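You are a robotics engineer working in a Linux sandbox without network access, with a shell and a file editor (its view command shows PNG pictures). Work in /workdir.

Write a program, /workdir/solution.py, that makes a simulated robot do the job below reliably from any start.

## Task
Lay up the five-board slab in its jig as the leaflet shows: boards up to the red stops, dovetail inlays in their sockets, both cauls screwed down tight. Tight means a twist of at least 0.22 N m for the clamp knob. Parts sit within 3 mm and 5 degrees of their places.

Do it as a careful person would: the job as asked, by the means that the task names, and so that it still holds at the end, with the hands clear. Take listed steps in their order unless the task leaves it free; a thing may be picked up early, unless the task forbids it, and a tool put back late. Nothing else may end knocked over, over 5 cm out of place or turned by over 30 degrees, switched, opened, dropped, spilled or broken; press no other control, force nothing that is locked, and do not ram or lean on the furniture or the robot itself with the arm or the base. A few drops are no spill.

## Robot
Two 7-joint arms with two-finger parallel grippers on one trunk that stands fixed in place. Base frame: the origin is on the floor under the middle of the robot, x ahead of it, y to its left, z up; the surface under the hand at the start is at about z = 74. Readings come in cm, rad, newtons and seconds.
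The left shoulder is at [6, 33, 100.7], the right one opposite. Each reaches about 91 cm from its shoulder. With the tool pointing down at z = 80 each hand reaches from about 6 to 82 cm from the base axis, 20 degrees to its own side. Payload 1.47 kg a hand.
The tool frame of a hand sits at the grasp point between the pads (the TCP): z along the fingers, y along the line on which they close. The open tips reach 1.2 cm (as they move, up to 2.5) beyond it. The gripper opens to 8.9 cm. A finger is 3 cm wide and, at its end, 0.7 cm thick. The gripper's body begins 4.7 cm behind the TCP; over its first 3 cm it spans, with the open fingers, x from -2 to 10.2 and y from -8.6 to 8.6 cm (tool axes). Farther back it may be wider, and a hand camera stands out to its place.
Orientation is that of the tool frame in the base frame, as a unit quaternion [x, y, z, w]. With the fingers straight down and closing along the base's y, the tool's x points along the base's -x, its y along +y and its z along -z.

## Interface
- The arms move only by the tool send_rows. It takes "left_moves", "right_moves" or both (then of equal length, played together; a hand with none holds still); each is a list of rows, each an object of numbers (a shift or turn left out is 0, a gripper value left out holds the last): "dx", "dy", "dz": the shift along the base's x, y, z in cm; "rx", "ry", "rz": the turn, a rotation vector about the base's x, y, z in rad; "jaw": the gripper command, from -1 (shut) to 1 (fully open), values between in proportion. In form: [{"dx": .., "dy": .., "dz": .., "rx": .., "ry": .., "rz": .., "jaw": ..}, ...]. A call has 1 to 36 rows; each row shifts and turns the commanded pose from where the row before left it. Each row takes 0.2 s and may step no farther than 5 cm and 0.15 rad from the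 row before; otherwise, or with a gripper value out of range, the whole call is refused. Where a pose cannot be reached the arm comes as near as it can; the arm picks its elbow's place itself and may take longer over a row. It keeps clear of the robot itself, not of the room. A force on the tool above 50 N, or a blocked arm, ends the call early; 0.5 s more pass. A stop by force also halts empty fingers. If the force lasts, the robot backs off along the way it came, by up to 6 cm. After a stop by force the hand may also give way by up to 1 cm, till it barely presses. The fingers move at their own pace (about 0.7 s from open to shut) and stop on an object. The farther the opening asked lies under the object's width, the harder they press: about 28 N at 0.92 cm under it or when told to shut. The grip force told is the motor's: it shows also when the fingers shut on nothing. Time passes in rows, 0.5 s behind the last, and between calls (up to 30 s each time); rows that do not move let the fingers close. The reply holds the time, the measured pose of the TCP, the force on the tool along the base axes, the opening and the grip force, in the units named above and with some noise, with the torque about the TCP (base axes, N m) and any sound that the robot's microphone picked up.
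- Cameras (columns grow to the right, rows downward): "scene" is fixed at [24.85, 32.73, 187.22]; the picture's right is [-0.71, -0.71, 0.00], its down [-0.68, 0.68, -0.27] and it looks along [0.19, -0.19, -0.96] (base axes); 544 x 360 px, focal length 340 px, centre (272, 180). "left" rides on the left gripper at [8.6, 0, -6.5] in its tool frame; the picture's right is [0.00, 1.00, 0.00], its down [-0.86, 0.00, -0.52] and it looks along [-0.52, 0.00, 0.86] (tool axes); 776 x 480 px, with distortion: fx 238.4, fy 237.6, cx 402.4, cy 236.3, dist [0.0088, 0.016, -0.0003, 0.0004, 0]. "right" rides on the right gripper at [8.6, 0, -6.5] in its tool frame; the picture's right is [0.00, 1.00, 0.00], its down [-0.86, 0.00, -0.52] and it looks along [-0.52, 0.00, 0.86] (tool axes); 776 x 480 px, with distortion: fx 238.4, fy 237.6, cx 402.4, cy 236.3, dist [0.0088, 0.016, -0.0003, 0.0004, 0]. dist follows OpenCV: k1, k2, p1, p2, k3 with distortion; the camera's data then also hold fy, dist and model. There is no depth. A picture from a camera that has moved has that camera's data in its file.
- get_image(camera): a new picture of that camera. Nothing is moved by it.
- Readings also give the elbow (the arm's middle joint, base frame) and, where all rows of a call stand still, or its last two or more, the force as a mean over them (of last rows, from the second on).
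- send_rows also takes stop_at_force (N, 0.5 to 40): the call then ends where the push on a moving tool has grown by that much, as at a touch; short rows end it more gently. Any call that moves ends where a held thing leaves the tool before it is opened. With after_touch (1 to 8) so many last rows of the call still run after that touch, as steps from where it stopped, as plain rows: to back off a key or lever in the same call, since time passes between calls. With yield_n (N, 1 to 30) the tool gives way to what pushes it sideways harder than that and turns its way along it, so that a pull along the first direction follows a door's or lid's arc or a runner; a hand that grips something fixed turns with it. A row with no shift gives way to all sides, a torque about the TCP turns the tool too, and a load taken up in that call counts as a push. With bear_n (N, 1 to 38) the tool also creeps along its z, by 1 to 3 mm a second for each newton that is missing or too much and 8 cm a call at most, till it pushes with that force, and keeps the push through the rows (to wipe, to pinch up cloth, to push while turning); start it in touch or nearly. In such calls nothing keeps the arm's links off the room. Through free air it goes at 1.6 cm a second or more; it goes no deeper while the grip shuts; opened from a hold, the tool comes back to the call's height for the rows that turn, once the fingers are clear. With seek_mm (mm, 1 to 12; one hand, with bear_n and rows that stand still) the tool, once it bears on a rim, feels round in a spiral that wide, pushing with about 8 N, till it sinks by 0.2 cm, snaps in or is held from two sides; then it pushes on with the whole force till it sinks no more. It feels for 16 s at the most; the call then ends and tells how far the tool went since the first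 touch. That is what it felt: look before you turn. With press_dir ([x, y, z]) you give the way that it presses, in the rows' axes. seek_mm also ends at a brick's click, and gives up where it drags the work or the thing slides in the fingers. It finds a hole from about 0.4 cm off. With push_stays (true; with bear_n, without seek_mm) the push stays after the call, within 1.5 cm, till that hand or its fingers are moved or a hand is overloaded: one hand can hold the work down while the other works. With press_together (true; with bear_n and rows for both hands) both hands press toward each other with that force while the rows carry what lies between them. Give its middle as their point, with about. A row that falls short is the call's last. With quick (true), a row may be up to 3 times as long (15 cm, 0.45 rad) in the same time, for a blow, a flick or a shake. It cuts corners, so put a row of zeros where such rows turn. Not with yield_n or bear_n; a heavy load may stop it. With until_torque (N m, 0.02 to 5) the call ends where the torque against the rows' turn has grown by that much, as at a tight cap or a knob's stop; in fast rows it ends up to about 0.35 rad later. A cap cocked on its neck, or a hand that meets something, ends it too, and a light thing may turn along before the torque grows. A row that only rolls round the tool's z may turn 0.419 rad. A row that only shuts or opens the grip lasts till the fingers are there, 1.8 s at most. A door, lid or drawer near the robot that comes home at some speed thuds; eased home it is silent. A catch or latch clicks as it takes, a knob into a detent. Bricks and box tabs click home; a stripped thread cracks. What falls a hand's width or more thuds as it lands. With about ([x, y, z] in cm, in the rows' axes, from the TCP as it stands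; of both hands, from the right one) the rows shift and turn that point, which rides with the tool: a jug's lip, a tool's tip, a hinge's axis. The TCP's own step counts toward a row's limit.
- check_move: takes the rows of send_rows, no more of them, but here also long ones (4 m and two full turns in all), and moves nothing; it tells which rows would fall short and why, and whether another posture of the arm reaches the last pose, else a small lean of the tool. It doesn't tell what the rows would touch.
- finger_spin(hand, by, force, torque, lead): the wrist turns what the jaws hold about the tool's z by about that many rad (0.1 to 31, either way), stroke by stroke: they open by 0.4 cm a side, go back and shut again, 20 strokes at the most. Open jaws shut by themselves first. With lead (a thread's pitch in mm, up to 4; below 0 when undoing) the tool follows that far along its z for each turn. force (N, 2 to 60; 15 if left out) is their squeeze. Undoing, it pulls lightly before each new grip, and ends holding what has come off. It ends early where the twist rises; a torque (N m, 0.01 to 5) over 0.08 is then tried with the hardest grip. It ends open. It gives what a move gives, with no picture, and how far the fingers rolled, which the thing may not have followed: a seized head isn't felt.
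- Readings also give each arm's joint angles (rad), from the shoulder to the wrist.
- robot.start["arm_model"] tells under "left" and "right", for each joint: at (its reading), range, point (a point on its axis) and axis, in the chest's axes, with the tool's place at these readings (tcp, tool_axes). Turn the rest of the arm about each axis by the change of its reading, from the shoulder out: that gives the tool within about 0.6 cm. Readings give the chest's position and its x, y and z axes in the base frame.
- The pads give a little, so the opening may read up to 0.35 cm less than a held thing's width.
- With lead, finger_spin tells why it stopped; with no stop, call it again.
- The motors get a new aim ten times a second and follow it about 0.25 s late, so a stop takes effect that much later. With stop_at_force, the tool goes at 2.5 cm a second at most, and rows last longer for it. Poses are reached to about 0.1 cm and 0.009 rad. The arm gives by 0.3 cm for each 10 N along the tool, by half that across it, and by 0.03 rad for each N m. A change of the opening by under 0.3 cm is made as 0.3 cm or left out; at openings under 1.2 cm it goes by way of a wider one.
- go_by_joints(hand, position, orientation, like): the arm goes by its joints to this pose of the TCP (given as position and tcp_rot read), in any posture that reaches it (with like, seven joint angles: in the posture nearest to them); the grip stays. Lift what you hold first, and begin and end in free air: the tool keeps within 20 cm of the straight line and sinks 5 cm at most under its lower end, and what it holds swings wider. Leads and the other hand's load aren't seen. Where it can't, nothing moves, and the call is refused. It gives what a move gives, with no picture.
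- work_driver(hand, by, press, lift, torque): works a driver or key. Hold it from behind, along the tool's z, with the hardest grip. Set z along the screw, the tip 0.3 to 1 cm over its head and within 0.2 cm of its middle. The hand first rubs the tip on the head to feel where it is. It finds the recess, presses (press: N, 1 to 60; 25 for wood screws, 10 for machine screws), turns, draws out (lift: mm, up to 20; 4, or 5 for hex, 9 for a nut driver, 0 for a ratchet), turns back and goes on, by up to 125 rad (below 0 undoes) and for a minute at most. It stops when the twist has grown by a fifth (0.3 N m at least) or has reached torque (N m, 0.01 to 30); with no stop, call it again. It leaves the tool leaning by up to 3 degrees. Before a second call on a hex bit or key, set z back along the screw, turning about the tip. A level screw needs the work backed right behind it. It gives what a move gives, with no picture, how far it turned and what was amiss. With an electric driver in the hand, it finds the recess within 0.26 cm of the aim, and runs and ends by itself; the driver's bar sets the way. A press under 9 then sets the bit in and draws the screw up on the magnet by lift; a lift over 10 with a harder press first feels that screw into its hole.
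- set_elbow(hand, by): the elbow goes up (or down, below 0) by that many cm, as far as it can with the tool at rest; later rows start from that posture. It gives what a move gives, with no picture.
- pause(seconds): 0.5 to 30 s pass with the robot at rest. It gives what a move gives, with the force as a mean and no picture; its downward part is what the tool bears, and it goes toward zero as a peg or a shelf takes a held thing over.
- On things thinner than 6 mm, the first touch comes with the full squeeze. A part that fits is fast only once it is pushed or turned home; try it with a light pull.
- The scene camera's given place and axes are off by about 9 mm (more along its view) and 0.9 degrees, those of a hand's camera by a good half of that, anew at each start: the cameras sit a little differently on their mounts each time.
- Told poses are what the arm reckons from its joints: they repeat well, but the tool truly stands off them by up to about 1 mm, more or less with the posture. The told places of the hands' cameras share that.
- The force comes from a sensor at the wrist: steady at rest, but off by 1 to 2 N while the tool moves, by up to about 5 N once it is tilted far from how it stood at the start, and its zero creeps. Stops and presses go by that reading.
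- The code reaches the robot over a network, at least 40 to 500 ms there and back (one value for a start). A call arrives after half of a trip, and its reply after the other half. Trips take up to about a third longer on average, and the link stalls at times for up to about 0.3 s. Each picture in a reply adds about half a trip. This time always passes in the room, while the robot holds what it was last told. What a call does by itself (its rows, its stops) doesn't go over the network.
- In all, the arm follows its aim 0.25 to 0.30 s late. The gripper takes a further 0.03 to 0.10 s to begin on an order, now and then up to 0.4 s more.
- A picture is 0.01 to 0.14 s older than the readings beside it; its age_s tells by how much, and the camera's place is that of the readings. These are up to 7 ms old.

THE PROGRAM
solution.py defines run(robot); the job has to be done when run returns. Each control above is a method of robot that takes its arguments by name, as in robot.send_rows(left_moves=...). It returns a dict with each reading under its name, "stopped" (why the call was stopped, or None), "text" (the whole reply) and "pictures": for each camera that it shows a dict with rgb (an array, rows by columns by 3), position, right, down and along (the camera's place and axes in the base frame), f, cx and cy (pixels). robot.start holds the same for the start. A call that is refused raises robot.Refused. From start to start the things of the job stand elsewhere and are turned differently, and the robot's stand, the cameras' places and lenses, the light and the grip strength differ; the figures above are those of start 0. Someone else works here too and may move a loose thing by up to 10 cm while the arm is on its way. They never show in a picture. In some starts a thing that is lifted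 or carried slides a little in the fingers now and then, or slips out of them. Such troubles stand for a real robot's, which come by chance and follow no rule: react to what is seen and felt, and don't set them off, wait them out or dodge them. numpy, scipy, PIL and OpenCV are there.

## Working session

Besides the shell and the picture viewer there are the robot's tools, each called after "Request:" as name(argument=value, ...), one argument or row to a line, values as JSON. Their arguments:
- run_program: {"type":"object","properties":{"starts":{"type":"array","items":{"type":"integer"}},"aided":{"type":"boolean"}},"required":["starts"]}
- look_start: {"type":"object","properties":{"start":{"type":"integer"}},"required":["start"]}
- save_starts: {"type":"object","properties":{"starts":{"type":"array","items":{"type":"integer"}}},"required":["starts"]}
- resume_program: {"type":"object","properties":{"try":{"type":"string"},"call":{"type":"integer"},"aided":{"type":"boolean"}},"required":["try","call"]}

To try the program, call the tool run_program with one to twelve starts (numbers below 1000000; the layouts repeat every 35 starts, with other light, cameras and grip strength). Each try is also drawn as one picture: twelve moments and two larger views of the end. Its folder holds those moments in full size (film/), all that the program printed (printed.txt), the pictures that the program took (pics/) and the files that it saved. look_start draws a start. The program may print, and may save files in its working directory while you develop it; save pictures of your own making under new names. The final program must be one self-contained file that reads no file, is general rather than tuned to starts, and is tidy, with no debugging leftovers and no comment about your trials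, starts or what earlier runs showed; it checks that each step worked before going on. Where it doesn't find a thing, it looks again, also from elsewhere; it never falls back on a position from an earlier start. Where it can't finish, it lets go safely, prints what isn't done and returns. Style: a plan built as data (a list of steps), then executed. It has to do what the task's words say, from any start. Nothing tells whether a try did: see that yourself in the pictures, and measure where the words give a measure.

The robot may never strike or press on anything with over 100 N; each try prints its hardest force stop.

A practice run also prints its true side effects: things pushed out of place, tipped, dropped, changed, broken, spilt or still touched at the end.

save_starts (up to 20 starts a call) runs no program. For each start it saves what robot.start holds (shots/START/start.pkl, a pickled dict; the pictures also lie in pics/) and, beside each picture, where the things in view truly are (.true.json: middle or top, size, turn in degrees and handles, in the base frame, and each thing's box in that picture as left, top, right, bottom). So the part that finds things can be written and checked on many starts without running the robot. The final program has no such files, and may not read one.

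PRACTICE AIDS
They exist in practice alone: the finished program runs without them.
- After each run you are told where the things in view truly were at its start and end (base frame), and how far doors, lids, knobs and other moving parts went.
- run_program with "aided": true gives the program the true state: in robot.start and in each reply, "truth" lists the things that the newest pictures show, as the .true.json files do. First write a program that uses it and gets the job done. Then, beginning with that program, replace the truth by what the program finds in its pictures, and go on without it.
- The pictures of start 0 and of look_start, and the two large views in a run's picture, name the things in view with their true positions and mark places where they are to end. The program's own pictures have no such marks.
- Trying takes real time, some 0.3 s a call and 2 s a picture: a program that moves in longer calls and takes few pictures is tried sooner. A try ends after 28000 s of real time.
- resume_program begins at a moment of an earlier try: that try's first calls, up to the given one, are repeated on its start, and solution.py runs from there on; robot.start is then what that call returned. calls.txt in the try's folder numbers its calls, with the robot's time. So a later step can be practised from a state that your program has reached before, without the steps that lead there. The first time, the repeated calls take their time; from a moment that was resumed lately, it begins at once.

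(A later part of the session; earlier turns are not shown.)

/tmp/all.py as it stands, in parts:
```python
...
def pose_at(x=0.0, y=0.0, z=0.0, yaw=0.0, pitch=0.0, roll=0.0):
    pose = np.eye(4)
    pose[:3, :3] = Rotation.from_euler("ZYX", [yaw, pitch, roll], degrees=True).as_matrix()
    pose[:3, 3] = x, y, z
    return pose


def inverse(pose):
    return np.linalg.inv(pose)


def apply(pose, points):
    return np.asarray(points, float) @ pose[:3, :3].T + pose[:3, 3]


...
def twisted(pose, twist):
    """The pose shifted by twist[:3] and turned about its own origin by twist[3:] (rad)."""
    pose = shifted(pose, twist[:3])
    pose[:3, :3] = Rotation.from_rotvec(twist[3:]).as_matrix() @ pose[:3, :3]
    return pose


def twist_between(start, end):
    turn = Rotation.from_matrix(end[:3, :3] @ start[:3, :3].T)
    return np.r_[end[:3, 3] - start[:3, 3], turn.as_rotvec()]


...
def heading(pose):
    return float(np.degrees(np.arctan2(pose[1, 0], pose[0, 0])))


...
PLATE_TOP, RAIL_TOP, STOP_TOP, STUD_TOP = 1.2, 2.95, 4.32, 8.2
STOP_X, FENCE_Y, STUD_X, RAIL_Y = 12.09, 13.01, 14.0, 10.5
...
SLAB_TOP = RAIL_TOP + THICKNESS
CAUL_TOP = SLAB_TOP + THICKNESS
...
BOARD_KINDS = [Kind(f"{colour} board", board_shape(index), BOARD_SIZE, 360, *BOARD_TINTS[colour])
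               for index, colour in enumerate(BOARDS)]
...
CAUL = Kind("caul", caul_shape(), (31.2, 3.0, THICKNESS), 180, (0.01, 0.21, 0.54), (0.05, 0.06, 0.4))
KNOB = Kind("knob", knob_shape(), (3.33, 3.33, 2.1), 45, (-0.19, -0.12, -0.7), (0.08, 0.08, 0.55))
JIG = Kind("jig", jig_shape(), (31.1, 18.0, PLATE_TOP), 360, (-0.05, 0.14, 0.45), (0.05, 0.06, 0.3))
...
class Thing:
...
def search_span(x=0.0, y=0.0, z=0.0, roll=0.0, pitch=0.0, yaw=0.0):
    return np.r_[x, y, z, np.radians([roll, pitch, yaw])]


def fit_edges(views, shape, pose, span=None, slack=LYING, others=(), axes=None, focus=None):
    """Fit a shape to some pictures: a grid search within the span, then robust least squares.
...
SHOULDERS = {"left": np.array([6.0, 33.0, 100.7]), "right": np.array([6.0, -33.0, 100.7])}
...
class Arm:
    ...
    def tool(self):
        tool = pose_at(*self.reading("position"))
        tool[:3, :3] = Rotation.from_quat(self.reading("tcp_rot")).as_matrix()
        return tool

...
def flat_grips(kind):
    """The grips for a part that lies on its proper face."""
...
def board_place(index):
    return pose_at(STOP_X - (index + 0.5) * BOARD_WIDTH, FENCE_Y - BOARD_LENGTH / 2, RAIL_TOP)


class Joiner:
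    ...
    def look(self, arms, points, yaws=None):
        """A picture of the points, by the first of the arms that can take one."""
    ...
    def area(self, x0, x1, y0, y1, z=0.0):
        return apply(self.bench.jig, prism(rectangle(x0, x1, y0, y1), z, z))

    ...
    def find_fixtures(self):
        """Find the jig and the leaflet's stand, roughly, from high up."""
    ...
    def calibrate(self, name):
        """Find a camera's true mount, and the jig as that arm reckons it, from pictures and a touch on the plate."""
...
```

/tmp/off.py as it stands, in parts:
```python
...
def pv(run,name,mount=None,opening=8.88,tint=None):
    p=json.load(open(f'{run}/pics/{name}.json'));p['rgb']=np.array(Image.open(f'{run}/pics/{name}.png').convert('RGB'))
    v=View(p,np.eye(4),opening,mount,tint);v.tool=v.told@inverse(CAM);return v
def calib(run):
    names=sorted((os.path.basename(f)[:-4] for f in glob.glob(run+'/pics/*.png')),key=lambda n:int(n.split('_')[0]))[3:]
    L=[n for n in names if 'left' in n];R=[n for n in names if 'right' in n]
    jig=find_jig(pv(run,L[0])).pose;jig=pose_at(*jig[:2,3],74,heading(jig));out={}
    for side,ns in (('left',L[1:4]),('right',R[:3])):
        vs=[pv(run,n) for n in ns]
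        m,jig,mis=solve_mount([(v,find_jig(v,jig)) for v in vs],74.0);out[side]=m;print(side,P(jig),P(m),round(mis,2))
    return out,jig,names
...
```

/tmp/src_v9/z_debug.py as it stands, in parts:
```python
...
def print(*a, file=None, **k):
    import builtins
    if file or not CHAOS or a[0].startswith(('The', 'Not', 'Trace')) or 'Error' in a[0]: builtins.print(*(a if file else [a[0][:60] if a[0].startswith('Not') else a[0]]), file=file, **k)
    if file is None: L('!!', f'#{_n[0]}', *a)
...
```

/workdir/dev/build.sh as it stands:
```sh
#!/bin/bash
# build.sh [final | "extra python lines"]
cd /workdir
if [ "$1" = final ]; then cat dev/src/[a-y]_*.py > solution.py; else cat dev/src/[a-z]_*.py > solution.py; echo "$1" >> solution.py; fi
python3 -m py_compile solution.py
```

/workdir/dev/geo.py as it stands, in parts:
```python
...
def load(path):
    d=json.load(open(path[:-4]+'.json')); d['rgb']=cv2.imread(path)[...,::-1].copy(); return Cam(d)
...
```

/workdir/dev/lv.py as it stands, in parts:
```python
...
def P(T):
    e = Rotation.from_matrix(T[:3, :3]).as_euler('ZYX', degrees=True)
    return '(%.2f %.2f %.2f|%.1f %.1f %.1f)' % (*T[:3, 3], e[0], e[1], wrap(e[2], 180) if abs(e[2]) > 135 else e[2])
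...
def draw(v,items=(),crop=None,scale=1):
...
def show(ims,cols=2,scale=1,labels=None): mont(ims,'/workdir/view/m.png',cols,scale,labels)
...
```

```bash
cd /workdir; cat > /tmp/c.py <<'E'
SKIP=1
exec(open('/workdir/dev/off.py').read())
run='runs/032_start217'
M,jig,names=pickle.load(open('/tmp/c217.pkl','rb'))
R=[n for n in names if 'right' in n and int(n.split('_')[0])>=560]
things=[Thing(k,jig@board_place(i)) for i,k in enumerate(BOARD_KINDS)]+[Thing(CAUL,jig@pose_at(0,RAIL_Y,SLAB_TOP))]
g=[g for g in flat_grips(CAUL) if g.exact and abs(g.tool[0,3]-5.7)<.01 and g.cost<1 and abs(heading(g.tool))<1][0]
lp0=inverse(g.tool);lp=lp0
print(P(lp))
for n in R:
    v=pv(run,n,M['right'],2.9); tool=v.tool
    if abs(tool[1,3]+1)>1: lp=lp0;print(n,P(tool));continue
    spans = [search_span(x=0.6 * wide, y=0.2, z=0.5 * wide, pitch=5 * wide) for wide in (0.4, 1, 2)]
    fits=[fit_edges([v],CAUL.shape,tool@lp,s,np.array([0.5, 0.1, 0.3, 0.015, 0.15, 0.015]),axes=tool[:3,:3]) for s in spans]
    best = max(fits, key=lambda fit: fit.support + 0.04 * (fit is fits[0]))
    slide=twist_between(lp,inverse(tool)@best.pose); lp=twisted(lp,slide*[1,0,1,0,1,0])
    jf=fit_edges([v],JIG.shape,jig,search_span(.3,.3,yaw=.5),others=things+[Thing(CAUL,tool@lp)])
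    holes=[(-14,0,0),(14,0,0)];studs=apply(jf.pose,[(-14,-10.5,STUD_TOP),(14,-10.5,STUD_TOP)])
    print(n,'tool',P(tool),'sup',[round(f.support,2) for f in fits],'slide y %.2f yaw %.2f roll %.2f'%(slide[1],np.degrees(slide[5]),np.degrees(slide[3])),'caul',P(best.pose),'jig',P(jf.pose),'%.2f %.2f'%(jf.seen,jf.support))
    print('     seen', (apply(best.pose,holes)-studs).ravel(),' assumed',(apply(tool@lp,holes)-studs).ravel(), 'true y', apply(tool@lp,holes)[:,1]+0.47)
E
OMP_NUM_THREADS=1 python3 /tmp/c.py
```

```text
(-5.70 -0.00 2.74|0.0 0.0 0.0)
563_right tool (56.19 -1.11 85.12|-0.4 -0.7 0.4) sup [np.float64(0.96), np.float64(0.83), np.float64(0.96)] slide y -0.02 yaw 0.42 roll -0.26 caul (50.45 -1.04 82.38|-0.8 0.2 0.2) jig (50.49 9.82 74.00|-0.4 -0.0 -0.0) 0.12 0.83
     seen [ 0.05 -0.27  0.24  0.05 -0.45  0.12]  assumed [ 0.05 -0.39  0.24  0.05 -0.36  0.12] true y [-0.49 -0.68]
568_right tool (56.25 -0.97 85.11|-0.4 -1.0 0.0) sup [np.float64(0.95), np.float64(0.95), np.float64(0.95)] slide y -0.01 yaw 0.41 roll -0.30 caul (50.51 -0.92 82.38|-0.9 0.2 -0.3) jig (50.48 9.88 73.99|-0.5 0.0 -0.0) 0.12 0.87
     seen [ 0.13 -0.21  0.23  0.12 -0.4   0.15]  assumed [ 0.12 -0.33  0.23  0.12 -0.31  0.15] true y [-0.35 -0.57]
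572_right tool (56.23 -1.01 85.57|-0.5 -1.1 -0.2) sup [np.float64(0.95), np.float64(0.95), np.float64(0.95)] slide y -0.02 yaw 0.42 roll -0.31 caul (50.50 -0.96 82.83|-0.9 0.0 -0.5) jig (50.49 9.71 74.01|-0.4 -0.0 0.0) 0.14 0.78
     seen [ 0.09 -0.04  0.63  0.09 -0.28  0.61]  assumed [ 0.09 -0.16  0.63  0.09 -0.19  0.61] true y [-0.38 -0.63]
576_right tool (56.01 -1.06 85.12|-0.5 -1.1 0.0) sup [np.float64(0.95), np.float64(0.95), np.float64(0.95)] slide y -0.02 yaw 0.42 roll -0.30 caul (50.28 -1.00 82.39|-0.9 0.2 -0.3) jig (50.47 9.80 74.00|-0.4 -0.0 -0.0) 0.12 0.85
     seen [-0.11 -0.2   0.25 -0.11 -0.41  0.14]  assumed [-0.11 -0.31  0.25 -0.11 -0.32  0.14] true y [-0.44 -0.66]
581_right tool (56.33 -1.08 85.11|-0.5 -1.2 0.0) sup [np.float64(0.96), np.float64(0.96), np.float64(0.96)] slide y -0.02 yaw 0.43 roll -0.32 caul (50.60 -1.02 82.39|-0.9 0.2 -0.3) jig (50.49 9.78 74.00|-0.5 -0.0 -0.0) 0.12 0.85
     seen [ 0.19 -0.2   0.25  0.19 -0.41  0.14]  assumed [ 0.19 -0.32  0.25  0.19 -0.32  0.14] true y [-0.45 -0.68]
586_right tool (56.08 -0.91 84.47|-0.5 -2.2 0.3) sup [np.float64(0.93), np.float64(0.93), np.float64(0.93)] slide y -0.02 yaw 0.48 roll -0.29 caul (50.45 -0.82 81.37|-1.0 -4.1 0.0) jig (50.49 9.86 74.00|-0.4 0.0 -0.0) 0.11 0.64
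     seen [ 0.07 -0.04 -1.84 -0.   -0.31  0.18]  assumed [ 0.07 -0.19 -1.84 -0.   -0.22  0.18] true y [-0.25 -0.5 ]
593_right tool (56.24 -1.18 85.05|-0.6 2.2 0.2) sup [np.float64(0.94), np.float64(0.94), np.float64(0.94)] slide y -0.03 yaw 0.55 roll -0.24 caul (50.39 -1.08 82.38|-1.1 0.2 -0.0) jig (50.48 9.49 74.00|-0.4 -0.0 -0.0) 0.12 0.76
     seen [-0.01  0.09  0.23 -0.01 -0.24  0.14]  assumed [-0.01 -0.08  0.23 -0.01 -0.14  0.14] true y [-0.5  -0.78]
596_right tool (56.17 -1.25 85.43|-0.5 2.0 -0.1) sup [np.float64(0.94), np.float64(0.94), np.float64(0.94)] slide y -0.03 yaw 0.54 roll -0.24 caul (50.33 -1.17 82.74|-1.1 0.0 -0.3) jig (50.50 9.28 74.00|-0.5 -0.0 -0.0) 0.12 0.78
     seen [-0.09  0.19  0.55 -0.09 -0.1   0.53]  assumed [-0.09  0.03  0.55 -0.09 -0.    0.53] true y [-0.61 -0.86]
600_right tool (56.46 -0.98 85.04|-0.5 2.4 0.2) sup [np.float64(0.94), np.float64(0.94), np.float64(0.94)] slide y -0.03 yaw 0.53 roll -0.23 caul (50.60 -0.89 82.38|-1.1 0.2 -0.1) jig (50.49 9.68 73.99|-0.4 -0.0 -0.0) 0.12 0.83
     seen [ 0.2   0.09  0.25  0.19 -0.23  0.12]  assumed [ 0.19 -0.06  0.25  0.19 -0.13  0.12] true y [-0.31 -0.58]
605_right tool (56.18 -0.95 84.60|-0.7 3.2 -0.2) sup [np.float64(0.74), np.float64(0.68), np.float64(0.48)] slide y 0.07 yaw 0.14 roll 0.02 caul (50.26 -0.96 82.16|-0.8 -0.9 -0.2) jig (50.50 9.54 74.00|-0.5 -0.0 -0.0) 0.11 0.62
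     seen [-0.16  0.08 -0.24 -0.16 -0.09  0.17]  assumed [-0.16  0.11 -0.24 -0.16  0.01  0.17] true y [-0.26 -0.58]
615_right tool (56.50 -1.19 84.88|-0.7 6.1 0.2) sup [np.float64(0.65), np.float64(0.4), np.float64(0.32)] slide y 0.10 yaw 0.34 roll -0.11 caul (50.42 -1.21 82.99|-1.0 2.6 0.0) jig (50.53 10.00 74.00|-0.5 -0.0 -0.0) 0.06 0.65
     seen [-0.01 -0.57  1.41 -0.04 -0.85  0.16]  assumed [-0.01 -0.55  1.41 -0.04 -0.67  0.16] true y [-0.46 -0.81]
629_right (49.77 -16.42 90.00|-50.0 -0.2 0.1)
632_right (49.29 -17.42 90.03|0.0 -0.1 0.1)
635_right (49.77 -18.40 90.02|49.7 -0.1 -0.1)
638_right (49.67 -17.51 92.52|1.7 0.1 0.1)
642_right (50.15 -17.47 81.27|1.7 0.1 0.1)
648_right (50.18 -17.48 81.24|1.8 0.2 -0.2)
651_right tool (56.08 -0.72 86.64|-0.6 0.0 -0.3) sup [np.float64(0.95), np.float64(0.95), np.float64(0.95)] slide y -0.00 yaw 0.23 roll -0.22 caul (50.37 -0.67 83.94|-0.9 0.1 -0.6) jig (50.51 9.67 73.99|-0.5 -0.0 -0.0) 0.15 0.80
     seen [-0.05  0.26  1.77 -0.05  0.07  1.72]  assumed [-0.05  0.2   1.77 -0.05  0.12  1.72] true y [-0.04 -0.36]
656_right tool (56.16 -0.89 84.89|-0.7 -0.4 -0.2) sup [np.float64(0.94), np.float64(0.94), np.float64(0.94)] slide y -0.02 yaw 0.43 roll -0.30 caul (50.48 -0.81 82.08|-1.1 -1.1 -0.5) jig (50.48 9.82 74.00|-0.4 -0.0 -0.0) 0.11 0.72
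     seen [ 0.09  0.02 -0.39  0.08 -0.3   0.16]  assumed [ 0.08 -0.1  -0.39  0.08 -0.21  0.16] true y [-0.2  -0.53]
661_right tool (56.17 -0.86 84.80|-0.7 0.1 0.1) sup [np.float64(0.95), np.float64(0.94), np.float64(0.95)] slide y -0.02 yaw 0.51 roll -0.26 caul (50.47 -0.76 81.96|-1.2 -1.6 -0.2) jig (50.48 9.84 74.00|-0.4 -0.0 -0.0) 0.11 0.71
     seen [ 0.09  0.08 -0.62  0.07 -0.3   0.15]  assumed [ 0.08 -0.07 -0.62  0.07 -0.2   0.15] true y [-0.15 -0.49]
667_right tool (56.26 -0.98 84.87|-0.6 1.6 0.1) sup [np.float64(0.52), np.float64(0.64), np.float64(0.94)] slide y -0.04 yaw 0.64 roll -0.29 caul (50.51 -0.88 82.11|-1.2 -1.0 -0.2) jig (50.51 9.65 74.00|-0.4 -0.0 -0.0) 0.12 0.64
     seen [ 0.08  0.16 -0.34  0.07 -0.21  0.16]  assumed [ 0.08 -0.03 -0.34  0.08 -0.1   0.16] true y [-0.31 -0.58]
672_right tool (56.30 -0.84 84.83|-0.6 2.4 0.2) sup [np.float64(0.93), np.float64(0.36), np.float64(0.93)] slide y -0.03 yaw 0.59 roll -0.26 caul (50.51 -0.74 82.08|-1.2 -1.0 -0.1) jig (50.50 9.76 74.00|-0.4 -0.0 -0.0) 0.11 0.73
     seen [ 0.09  0.18 -0.35  0.09 -0.18  0.13]  assumed [ 0.09  0.01 -0.35  0.09 -0.07  0.13] true y [-0.15 -0.44]
675_right tool (56.28 -0.87 85.34|-0.4 2.7 0.1) sup [np.float64(0.64), np.float64(0.58), np.float64(0.94)] slide y -0.03 yaw 0.59 roll -0.24 caul (50.47 -0.79 82.62|-1.0 -0.9 -0.2) jig (50.48 9.57 74.00|-0.4 -0.0 -0.0) 0.12 0.75
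     seen [0.09 0.27 0.22 0.08 0.01 0.62]  assumed [0.08 0.09 0.22 0.08 0.12 0.62] true y [-0.25 -0.45]
680_right tool (56.16 -0.92 84.35|-0.5 2.9 -0.1) sup [np.float64(0.61), np.float64(0.69), np.float64(0.53)] slide y -0.02 yaw 0.49 roll -0.14 caul (50.39 -0.86 81.40|-1.0 -3.9 -0.3) jig (50.48 9.52 74.00|-0.4 -0.0 -0.0) 0.10 0.55
     seen [ 0.02  0.26 -1.75 -0.05 -0.01  0.15]  assumed [ 0.02  0.12 -1.75 -0.05  0.08  0.15] true y [-0.28 -0.53]
694_right tool (56.39 -0.95 84.67|-0.5 5.5 0.0) sup [np.float64(0.67), np.float64(0.55), np.float64(0.79)] slide y -0.06 yaw 0.44 roll -0.05 caul (50.50 -0.84 81.96|-1.0 -2.4 -0.0) jig (50.51 10.37 73.99|-0.4 -0.0 -0.0) 0.06 0.48
     seen [ 0.09 -0.58 -0.81  0.06 -0.84  0.34]  assumed [ 0.08 -0.75 -0.81  0.06 -0.79  0.34] true y [-0.3  -0.56]
703_right tool (56.43 -0.87 84.67|-0.4 5.8 -0.1) sup [np.float64(0.63), np.float64(0.96), np.float64(0.62)] slide y -0.03 yaw 0.52 roll -0.09 caul (50.52 -0.80 81.87|-0.9 -2.0 -0.2) jig (50.52 9.96 74.00|-0.4 -0.0 -0.0) 0.06 0.63
     seen [ 0.09 -0.15 -0.83  0.07 -0.37  0.16]  assumed [ 0.08 -0.3  -0.83  0.07 -0.28  0.16] true y [-0.27 -0.45]
713_right tool (56.42 -1.05 84.61|-0.6 6.4 0.2) sup [np.float64(0.7), np.float64(0.56), np.float64(0.61)] slide y -0.15 yaw 0.33 roll 0.12 caul (50.51 -0.82 81.98|-1.0 -3.8 0.3) jig (50.50 10.00 74.00|-0.4 -0.0 -0.0) 0.05 0.66
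     seen [ 0.12 -0.17 -1.15  0.06 -0.46  0.71]  assumed [ 0.12 -0.41 -1.15  0.05 -0.53  0.71] true y [-0.34 -0.66]
716_right tool (56.34 -1.06 85.11|-0.6 5.8 -0.0) sup [np.float64(0.49), np.float64(0.49), np.float64(0.37)] slide y -0.24 yaw 0.05 roll -0.00 caul (50.50 -0.75 82.59|-0.6 -6.3 -0.0) jig (50.49 9.78 74.00|-0.4 -0.0 -0.0) 0.06 0.77
     seen [ 0.18  0.01 -1.15  0.01 -0.08  1.94]  assumed [ 0.18 -0.24 -1.15  0.01 -0.31  1.94] true y [-0.38 -0.67]
```

```bash
cd /workdir; cat > /tmp/c2.py <<'E'
exec(open('/tmp/c.py').read().split("for n in R:")[0])
ims=[]
for n in ('651_right','716_right'):
    v=pv(run,n,M['right'],2.9); ims+= [draw(v),draw(v,[(JIG.shape,jig),(CAUL.shape,v.tool@lp0)])]
show(ims,2)
E
OMP_NUM_THREADS=1 python3 /tmp/c2.py; grep -n "class Shape" -A95 dev/src/a_shapes.py; grep -n "JIG\b\|CAUL\b" dev/src/a_shapes.py
```

```text
(-5.70 -0.00 2.74|0.0 0.0 0.0)
123:class Shape:
124-    """A rigid body: convex pieces for sight and clearance, and weighted points along its edges."""
125-
126-    def __init__(self, pieces, edges=(), spacing=0.3):
127-        self.pieces = [np.unique(ConvexHull(piece).equations.round(6), axis=0) for piece in pieces]
128-        self.corners = np.vstack(pieces)
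129-        self.radius = np.linalg.norm(self.corners, axis=1).max()
130-        samples = []
131-        for start, end, weight in edges:
132-            run = np.subtract(end, start)
133-            length = np.linalg.norm(run)
134-            count = max(1, round(length / (spacing if length < 5 else 2 * spacing)))
135-            samples += [(*(start + run * (i + 0.5) / count), *(run / length), weight) for i in range(count)]
136-        samples = np.reshape(samples, (-1, 7))
137-        self.points, self.tangents, self.weights = samples[:, :3], samples[:, 3:6], samples[:, 6]
138-
139-    def evened(self):
140-        """The shape with equal weight on all edges, for when it is not known which way up it lies."""
141-        twin = copy(self)
142-        twin.weights = np.ones_like(self.weights)
143-        return twin
144-
145-    def gap(self, pose, points):
146-        """How far each point lies outside the body (at least)."""
147-        local = apply(inverse(pose), points)
148-        return np.min([(local @ p[:, :3].T + p[:, 3]).max(axis=1) for p in self.pieces], axis=0)
149-
150-    def hides(self, pose, points, eye, margin):
151-        """Which points the body, grown by the margin, hides from the eye."""
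152-        back = inverse(pose)
153-        points, eye = apply(back, points), apply(back, eye)
154-        rays = eye - points
155-        miss = np.linalg.norm(np.cross(points, rays), axis=1) / np.linalg.norm(rays, axis=1)
156-        near = np.flatnonzero(miss < self.radius + 2 * abs(margin))
157-        hidden = np.zeros(len(points), bool)
158-        for planes in self.pieces if len(near) else ():
159-            rate = planes[:, :3] @ rays[near].T + 1e-9
160-            crossing = (margin - planes[:, 3:] - planes[:, :3] @ points[near].T) / rate
161-            enter, leave = np.where(rate < 0, crossing, 0).max(axis=0), np.where(rate > 0, crossing, 1).min(axis=0)
162-            hidden[near] |= enter < leave
163-        return hidden
164-
165-
166-def jig_shape():
167-    blocks = [(rectangle(-15.55, 15.55, -14.57, 14.57), 0, PLATE_TOP),
168-              (rectangle(-10.15, 12.15, FENCE_Y, FENCE_Y + 1.27), PLATE_TOP, STOP_TOP)]
169-    for y in (-RAIL_Y, RAIL_Y):
170-        blocks += [(rectangle(-15.35, 15.35, y - 1.5, y + 1.5), PLATE_TOP, RAIL_TOP),
171-                   (rectangle(STOP_X, STOP_X + 1, y - 1.48, y + 1.48), RAIL_TOP, STOP_TOP)]
172-    studs = [(polygon(0.43, 8, x, y), RAIL_TOP, STUD_TOP) for x in (-STUD_X, STUD_X) for y in (-RAIL_Y, RAIL_Y)]
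173-    return Shape([prism(*block) for block in blocks + studs], [e for block in blocks for e in wireframe(*block)], 0.4)
174-
175-
176-def board_shape(index):
177-    side, end, inner, neck, wing = 2.19, BOARD_LENGTH / 2, 0.35, 0.56, 1.06
178-    floor = THICKNESS - SOCKET_DEPTH
179-    whole = rectangle(-side, side, -end, end)
180-    pieces = [prism(whole, 0, floor), prism(rectangle(-inner, inner, -end, end), 0, THICKNESS)]
181-    edges, outline = ring(whole, 0, 0.4), []
182-    for sign, joint in ((1, index - 1), (-1, index)):
183-        sockets = sorted(sign * y for y in JOINTS[joint]) if 0 <= joint < len(JOINTS) else []
184-        notch = ((side, -neck), (inner, -wing), (inner, wing), (side, neck))
185-        notches = [[(sign * x, sign * (y + dy)) for x, dy in notch] for y in sockets]
186-        flank = [(sign * side, -sign * end), *sum(notches, []), (sign * side, sign * end)]
187-        teeth = [(sign * inner, -sign * end), *flank, (sign * inner, sign * end)]
188-        pieces += [prism(teeth[i:i + 4], 0, THICKNESS) for i in range(0, len(teeth), 4)]
189-        edges += [edge for notch in notches for edge in ring(notch, floor, 0.4)]
190-        outline += flank
191-    return Shape(pieces, edges + ring(outline, THICKNESS), 0.25)
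192-
193-
194-def inlay_shape():
195-    """A bow tie with a chamfered foot."""
196-    body, foot = ([(0, -neck), (end, -wing), (end, wing), (0, neck), (-end, wing), (-end, -wing)]
197-                  for end, wing, neck in ((1.8, 1.0, 0.5), (1.67, 0.85, 0.37)))
198-    wing = np.array(prism(body[:4], 0.25, 2.4) + prism(foot[:4], 0, 0))
199-    return Shape([wing, wing * [-1, 1, 1]], wireframe(body, 0.25, 2.4) + ring(foot, 0, 0.4), 0.2)
200-
201-
202-def caul_shape():
203-    outline = rectangle(-15.57, 15.57, -1.49, 1.49)
204-    holes = [edge for x in (-STUD_X, STUD_X) for edge in ring(polygon(0.5, 16, x), THICKNESS)]
205-    return Shape([prism(outline, 0, THICKNESS)], wireframe(outline, 0, THICKNESS) + holes)
206-
207-
208-def knob_shape():
209-    """An eight-sided head on a round collar."""
210-    head, collar, bore = polygon(1.8, 8), polygon(1.15, 16), polygon(0.43, 16)
211-    edges = wireframe(head, 0.75, 2.1) + ring(bore, 2.1) + ring(collar, 0, 0.4) + ring(bore, 0, 0.4)
212-    return Shape([prism(head, 0.75, 2.1), prism(collar, 0, 0.75)], edges, 0.25)
213-
214-
215-def leaflet_shape():
216-    """The leaflet's stand, from the middle of its foot: the sheet leans back along x."""
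217-    half, depth, height = 21.4, 15.25, 26.6
218-    sheet = [(0, -half, 0), (0, half, 0), (depth, half, height), (depth, -half, height)]
271:CAUL = Kind("caul", caul_shape(), (31.2, 3.0, THICKNESS), 180, (0.01, 0.21, 0.54), (0.05, 0.06, 0.4))
273:JIG = Kind("jig", jig_shape(), (31.1, 18.0, PLATE_TOP), 360, (-0.05, 0.14, 0.45), (0.05, 0.06, 0.3))
```

View /workdir/view/m.png

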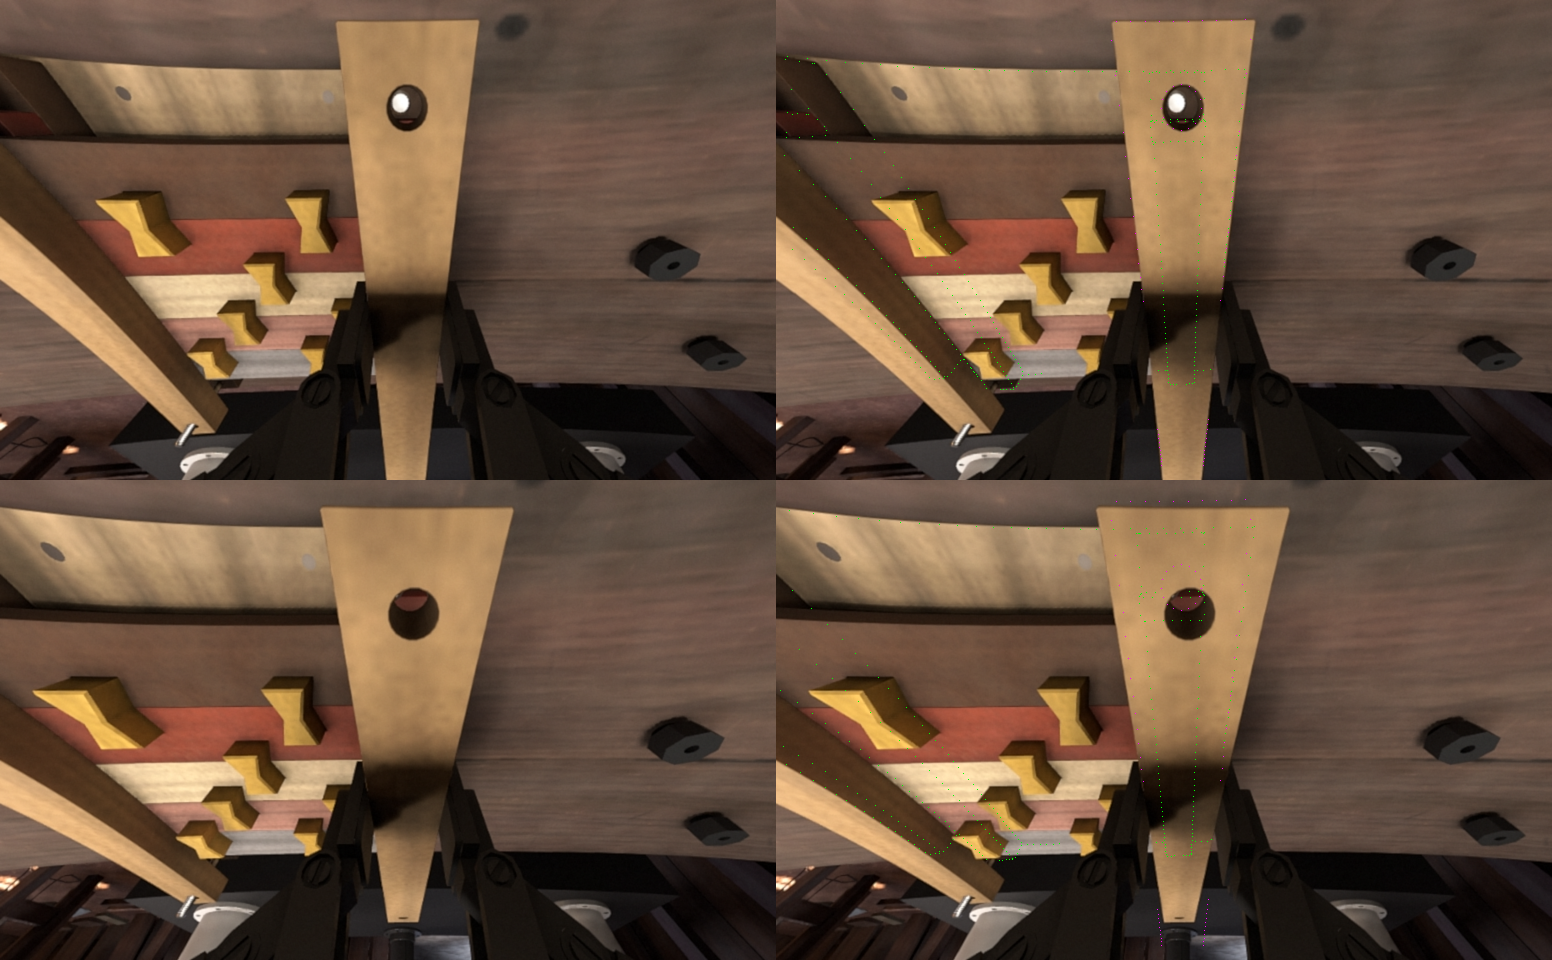

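```bash
cd /workdir; cat runs/032_start238/printed.txt runs/032_start218/printed.txt runs/032_start221/printed.txt | cut -c1-150; cat > /tmp/c3.py <<'E'
SKIP=1
exec(open('/workdir/dev/off.py').read())
run='runs/032_start238';M,jig,names=calib(run);pickle.dump((M,jig,names),open('/tmp/c238.pkl','wb'))
things=[Thing(JIG,jig)]+[Thing(k,jig@board_place(i)) for i,k in enumerate(BOARD_KINDS)]+[Thing(CAUL,jig@pose_at(0,y,SLAB_TOP)) for y in (RAIL_Y,-RAIL_Y)]+[Thing(KNOB,jig@pose_at(x,y,CAUL_TOP)) for x in (-14,14) for y in (RAIL_Y,-RAIL_Y)]
ims=[]
for n in names[-2:]:
    v=pv(run,n,M[n.split('_')[1]]);print(n,P(v.tool))
    for t in things[:8]:
        f=fit_edges([v],t.kind.shape,t.pose,search_span(.5,.5),others=[o for o in things if o is not t])
        g=fit_edges([v],t.kind.shape,t.pose,search_span(.5,.5,yaw=1),others=[o for o in things if o is not t])
        print(' ',t.kind.name,'%.2f %.2f'%(f.seen,f.support),P(inverse(t.pose)@f.pose),'%.2f'%g.support,P(inverse(t.pose)@g.pose))
    ims.append(draw(v,[(t.kind.shape,t.pose) for t in things[6:8]]))
show(ims[:1],1)
for r in (218,221): 
    run=f'runs/032_start{r}';pickle.dump(calib(run),open(f'/tmp/c{r}.pkl','wb'))
E
OMP_NUM_THREADS=1 python3 /tmp/c3.py
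```

```text
lay the cream board: the cream board slipped out of the fingers
lay the cream board: the cream board is no longer where it was
check the slab: the caul is not seen in its place
check the slab: the caul is not seen in its place
Not done: check the slab; clear the hands
lay the brown board: the fingers met something above the brown board
fit the right caul: the caul is not clear in the fingers
The slab is laid up and clamped.
set inlay 2 between cream and pink: the fingers missed the inlay
set inlay 1 between pink and grey: the inlay catches and does not go in
set inlay 1 between pink and grey: the inlay catches and does not go in
set inlay 2 between pink and grey: the inlay is no longer where it was
The slab is laid up and clamped.
left (55.44 10.03 74.00|0.3 0.0 0.0) (-0.11 -0.86 -0.64|0.2 0.1 -0.1) 0.28
right (55.41 9.99 74.00|-0.7 0.0 0.0) (0.02 -0.36 0.04|0.9 -0.3 -0.1) 0.38
1282_right (49.60 11.56 96.54|135.8 -0.0 -0.1)
  jig 0.26 0.68 (-0.00 -0.04 0.00|0.0 0.0 0.0) 0.68 (-0.00 -0.04 0.00|0.0 0.0 0.0)
  brown board 0.68 0.45 (-0.06 -0.06 -0.00|0.0 -0.0 -0.0) 0.45 (-0.06 -0.06 -0.00|0.0 -0.0 -0.0)
  red board 0.72 0.57 (-0.01 -0.05 -0.00|-0.0 0.0 -0.0) 0.56 (-0.01 -0.05 -0.00|-0.0 0.0 -0.0)
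  cream board 0.72 0.69 (0.02 -0.06 0.00|0.0 -0.0 0.0) 0.69 (0.02 -0.06 -0.00|0.0 -0.0 0.0)
  pink board 0.74 0.58 (0.05 -0.06 -0.01|0.1 0.0 -0.0) 0.57 (0.05 -0.06 -0.01|0.1 0.0 -0.0)
  grey board 0.76 0.69 (0.03 -0.08 0.00|0.0 -0.0 0.0) 0.69 (0.03 -0.08 0.00|0.0 -0.0 0.0)
  caul 0.64 0.75 (0.93 -0.05 0.00|0.2 0.0 0.0) 0.52 (-0.46 -0.05 0.00|0.2 -0.0 0.0)
  caul 0.69 0.57 (0.02 -0.01 0.00|-0.2 0.0 -0.0) 0.56 (0.02 -0.01 0.00|-0.2 0.0 -0.0)
1288_right (49.63 11.65 96.54|135.1 0.1 0.3)
  jig 0.26 0.69 (-0.03 -0.05 0.00|0.0 0.0 0.0) 0.69 (-0.03 -0.05 0.00|0.0 0.0 0.0)
  brown board 0.68 0.46 (-0.10 -0.07 -0.00|-0.0 0.0 -0.0) 0.46 (-0.10 -0.07 -0.00|-0.0 0.0 -0.0)
  red board 0.72 0.58 (-0.03 -0.05 -0.00|0.0 0.0 -0.0) 0.58 (-0.04 -0.05 -0.00|0.0 0.0 -0.0)
  cream board 0.72 0.69 (-0.01 -0.07 0.00|0.0 -0.0 0.0) 0.69 (-0.01 -0.07 0.00|0.0 -0.0 0.0)
  pink board 0.74 0.60 (0.02 -0.07 -0.01|0.0 0.0 -0.0) 0.60 (0.02 -0.07 -0.01|0.0 0.0 -0.0)
  grey board 0.75 0.66 (-0.00 -0.08 0.00|-0.0 -0.0 0.0) 0.66 (-0.00 -0.08 0.00|-0.0 -0.0 0.0)
  caul 0.64 0.79 (0.85 -0.06 -0.00|0.2 -0.0 0.0) 0.81 (0.86 -0.05 0.00|0.2 -0.0 0.0)
  caul 0.70 0.69 (-0.04 -0.02 0.00|-0.2 -0.0 -0.0) 0.69 (-0.04 -0.02 0.00|-0.2 -0.0 -0.0)
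left (40.44 15.02 74.00|0.4 0.0 0.0) (0.30 0.44 -0.03|-0.1 0.6 0.2) 0.5
right (40.35 14.97 74.00|0.1 0.0 0.0) (0.01 -0.34 -0.37|-0.2 0.3 -0.7) 0.59
left (55.54 0.01 74.00|0.1 0.0 0.0) (-0.17 -0.01 -0.36|0.6 0.3 -0.6) 0.32
right (55.39 0.05 74.00|0.5 0.0 0.0) (-0.04 0.28 -0.57|-0.2 0.0 0.4) 0.43
```

View /workdir/view/m.png

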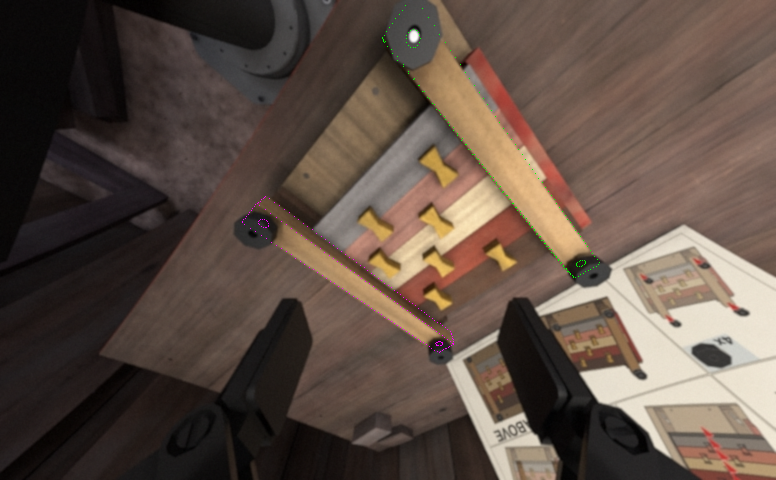

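```bash
cd /workdir; cat > /tmp/exp.txt <<'E'
def EXPERIMENT(j):
    j.find_fixtures()
    for name in SHOULDERS:
        arm=getattr(j,name)
        j.calibrate(name)
        for yaw,dx,dy in ((0,0,13),(0,0,-13),(90,9,0),(90,-13,0),(-90,9,0),(-90,-13,0)):
            try:
                j.look([arm], j.area(-11+dx,11+dx,-11+dy,11+dy,2), [yaw,yaw-20,yaw+20,yaw-40,yaw+40]); L('EXTRA',name,yaw,dx,dy,_n[0])
            except OutOfSight: L('NONE',name,yaw,dx,dy)
E
dev/build.sh "$(cat /tmp/exp.txt)"; python3 -c "
import pickle
d=pickle.load(open('dev/lf.pkl','rb'))
for s in range(35): print(s,d[s][0][:2,3].round(0),end='; ')"
```

```text
0 [45. 10.]; 1 [45. 10.]; 2 [60.  0.]; 3 [60.  5.]; 4 [40. -5.]; 5 [55. 15.]; 6 [55.  5.]; 7 [50. 10.]; 8 [40. 15.]; 9 [60. 10.]; 10 [55.  0.]; 11 [55.  0.]; 12 [60. 10.]; 13 [60. 15.]; 14 [55. 10.]; 15 [55.  0.]; 16 [50.  5.]; 17 [60.  5.]; 18 [60. 10.]; 19 [55.  5.]; 20 [60. 15.]; 21 [50.  0.]; 22 [55.  0.]; 23 [60.  5.]; 24 [60. -5.]; 25 [55.  0.]; 26 [40. -5.]; 27 [60. 15.]; 28 [55. 10.]; 29 [60. 15.]; 30 [60.  5.]; 31 [50.  0.]; 32 [50.  0.]; 33 [55.  5.]; 34 [60. 15.]; 
```

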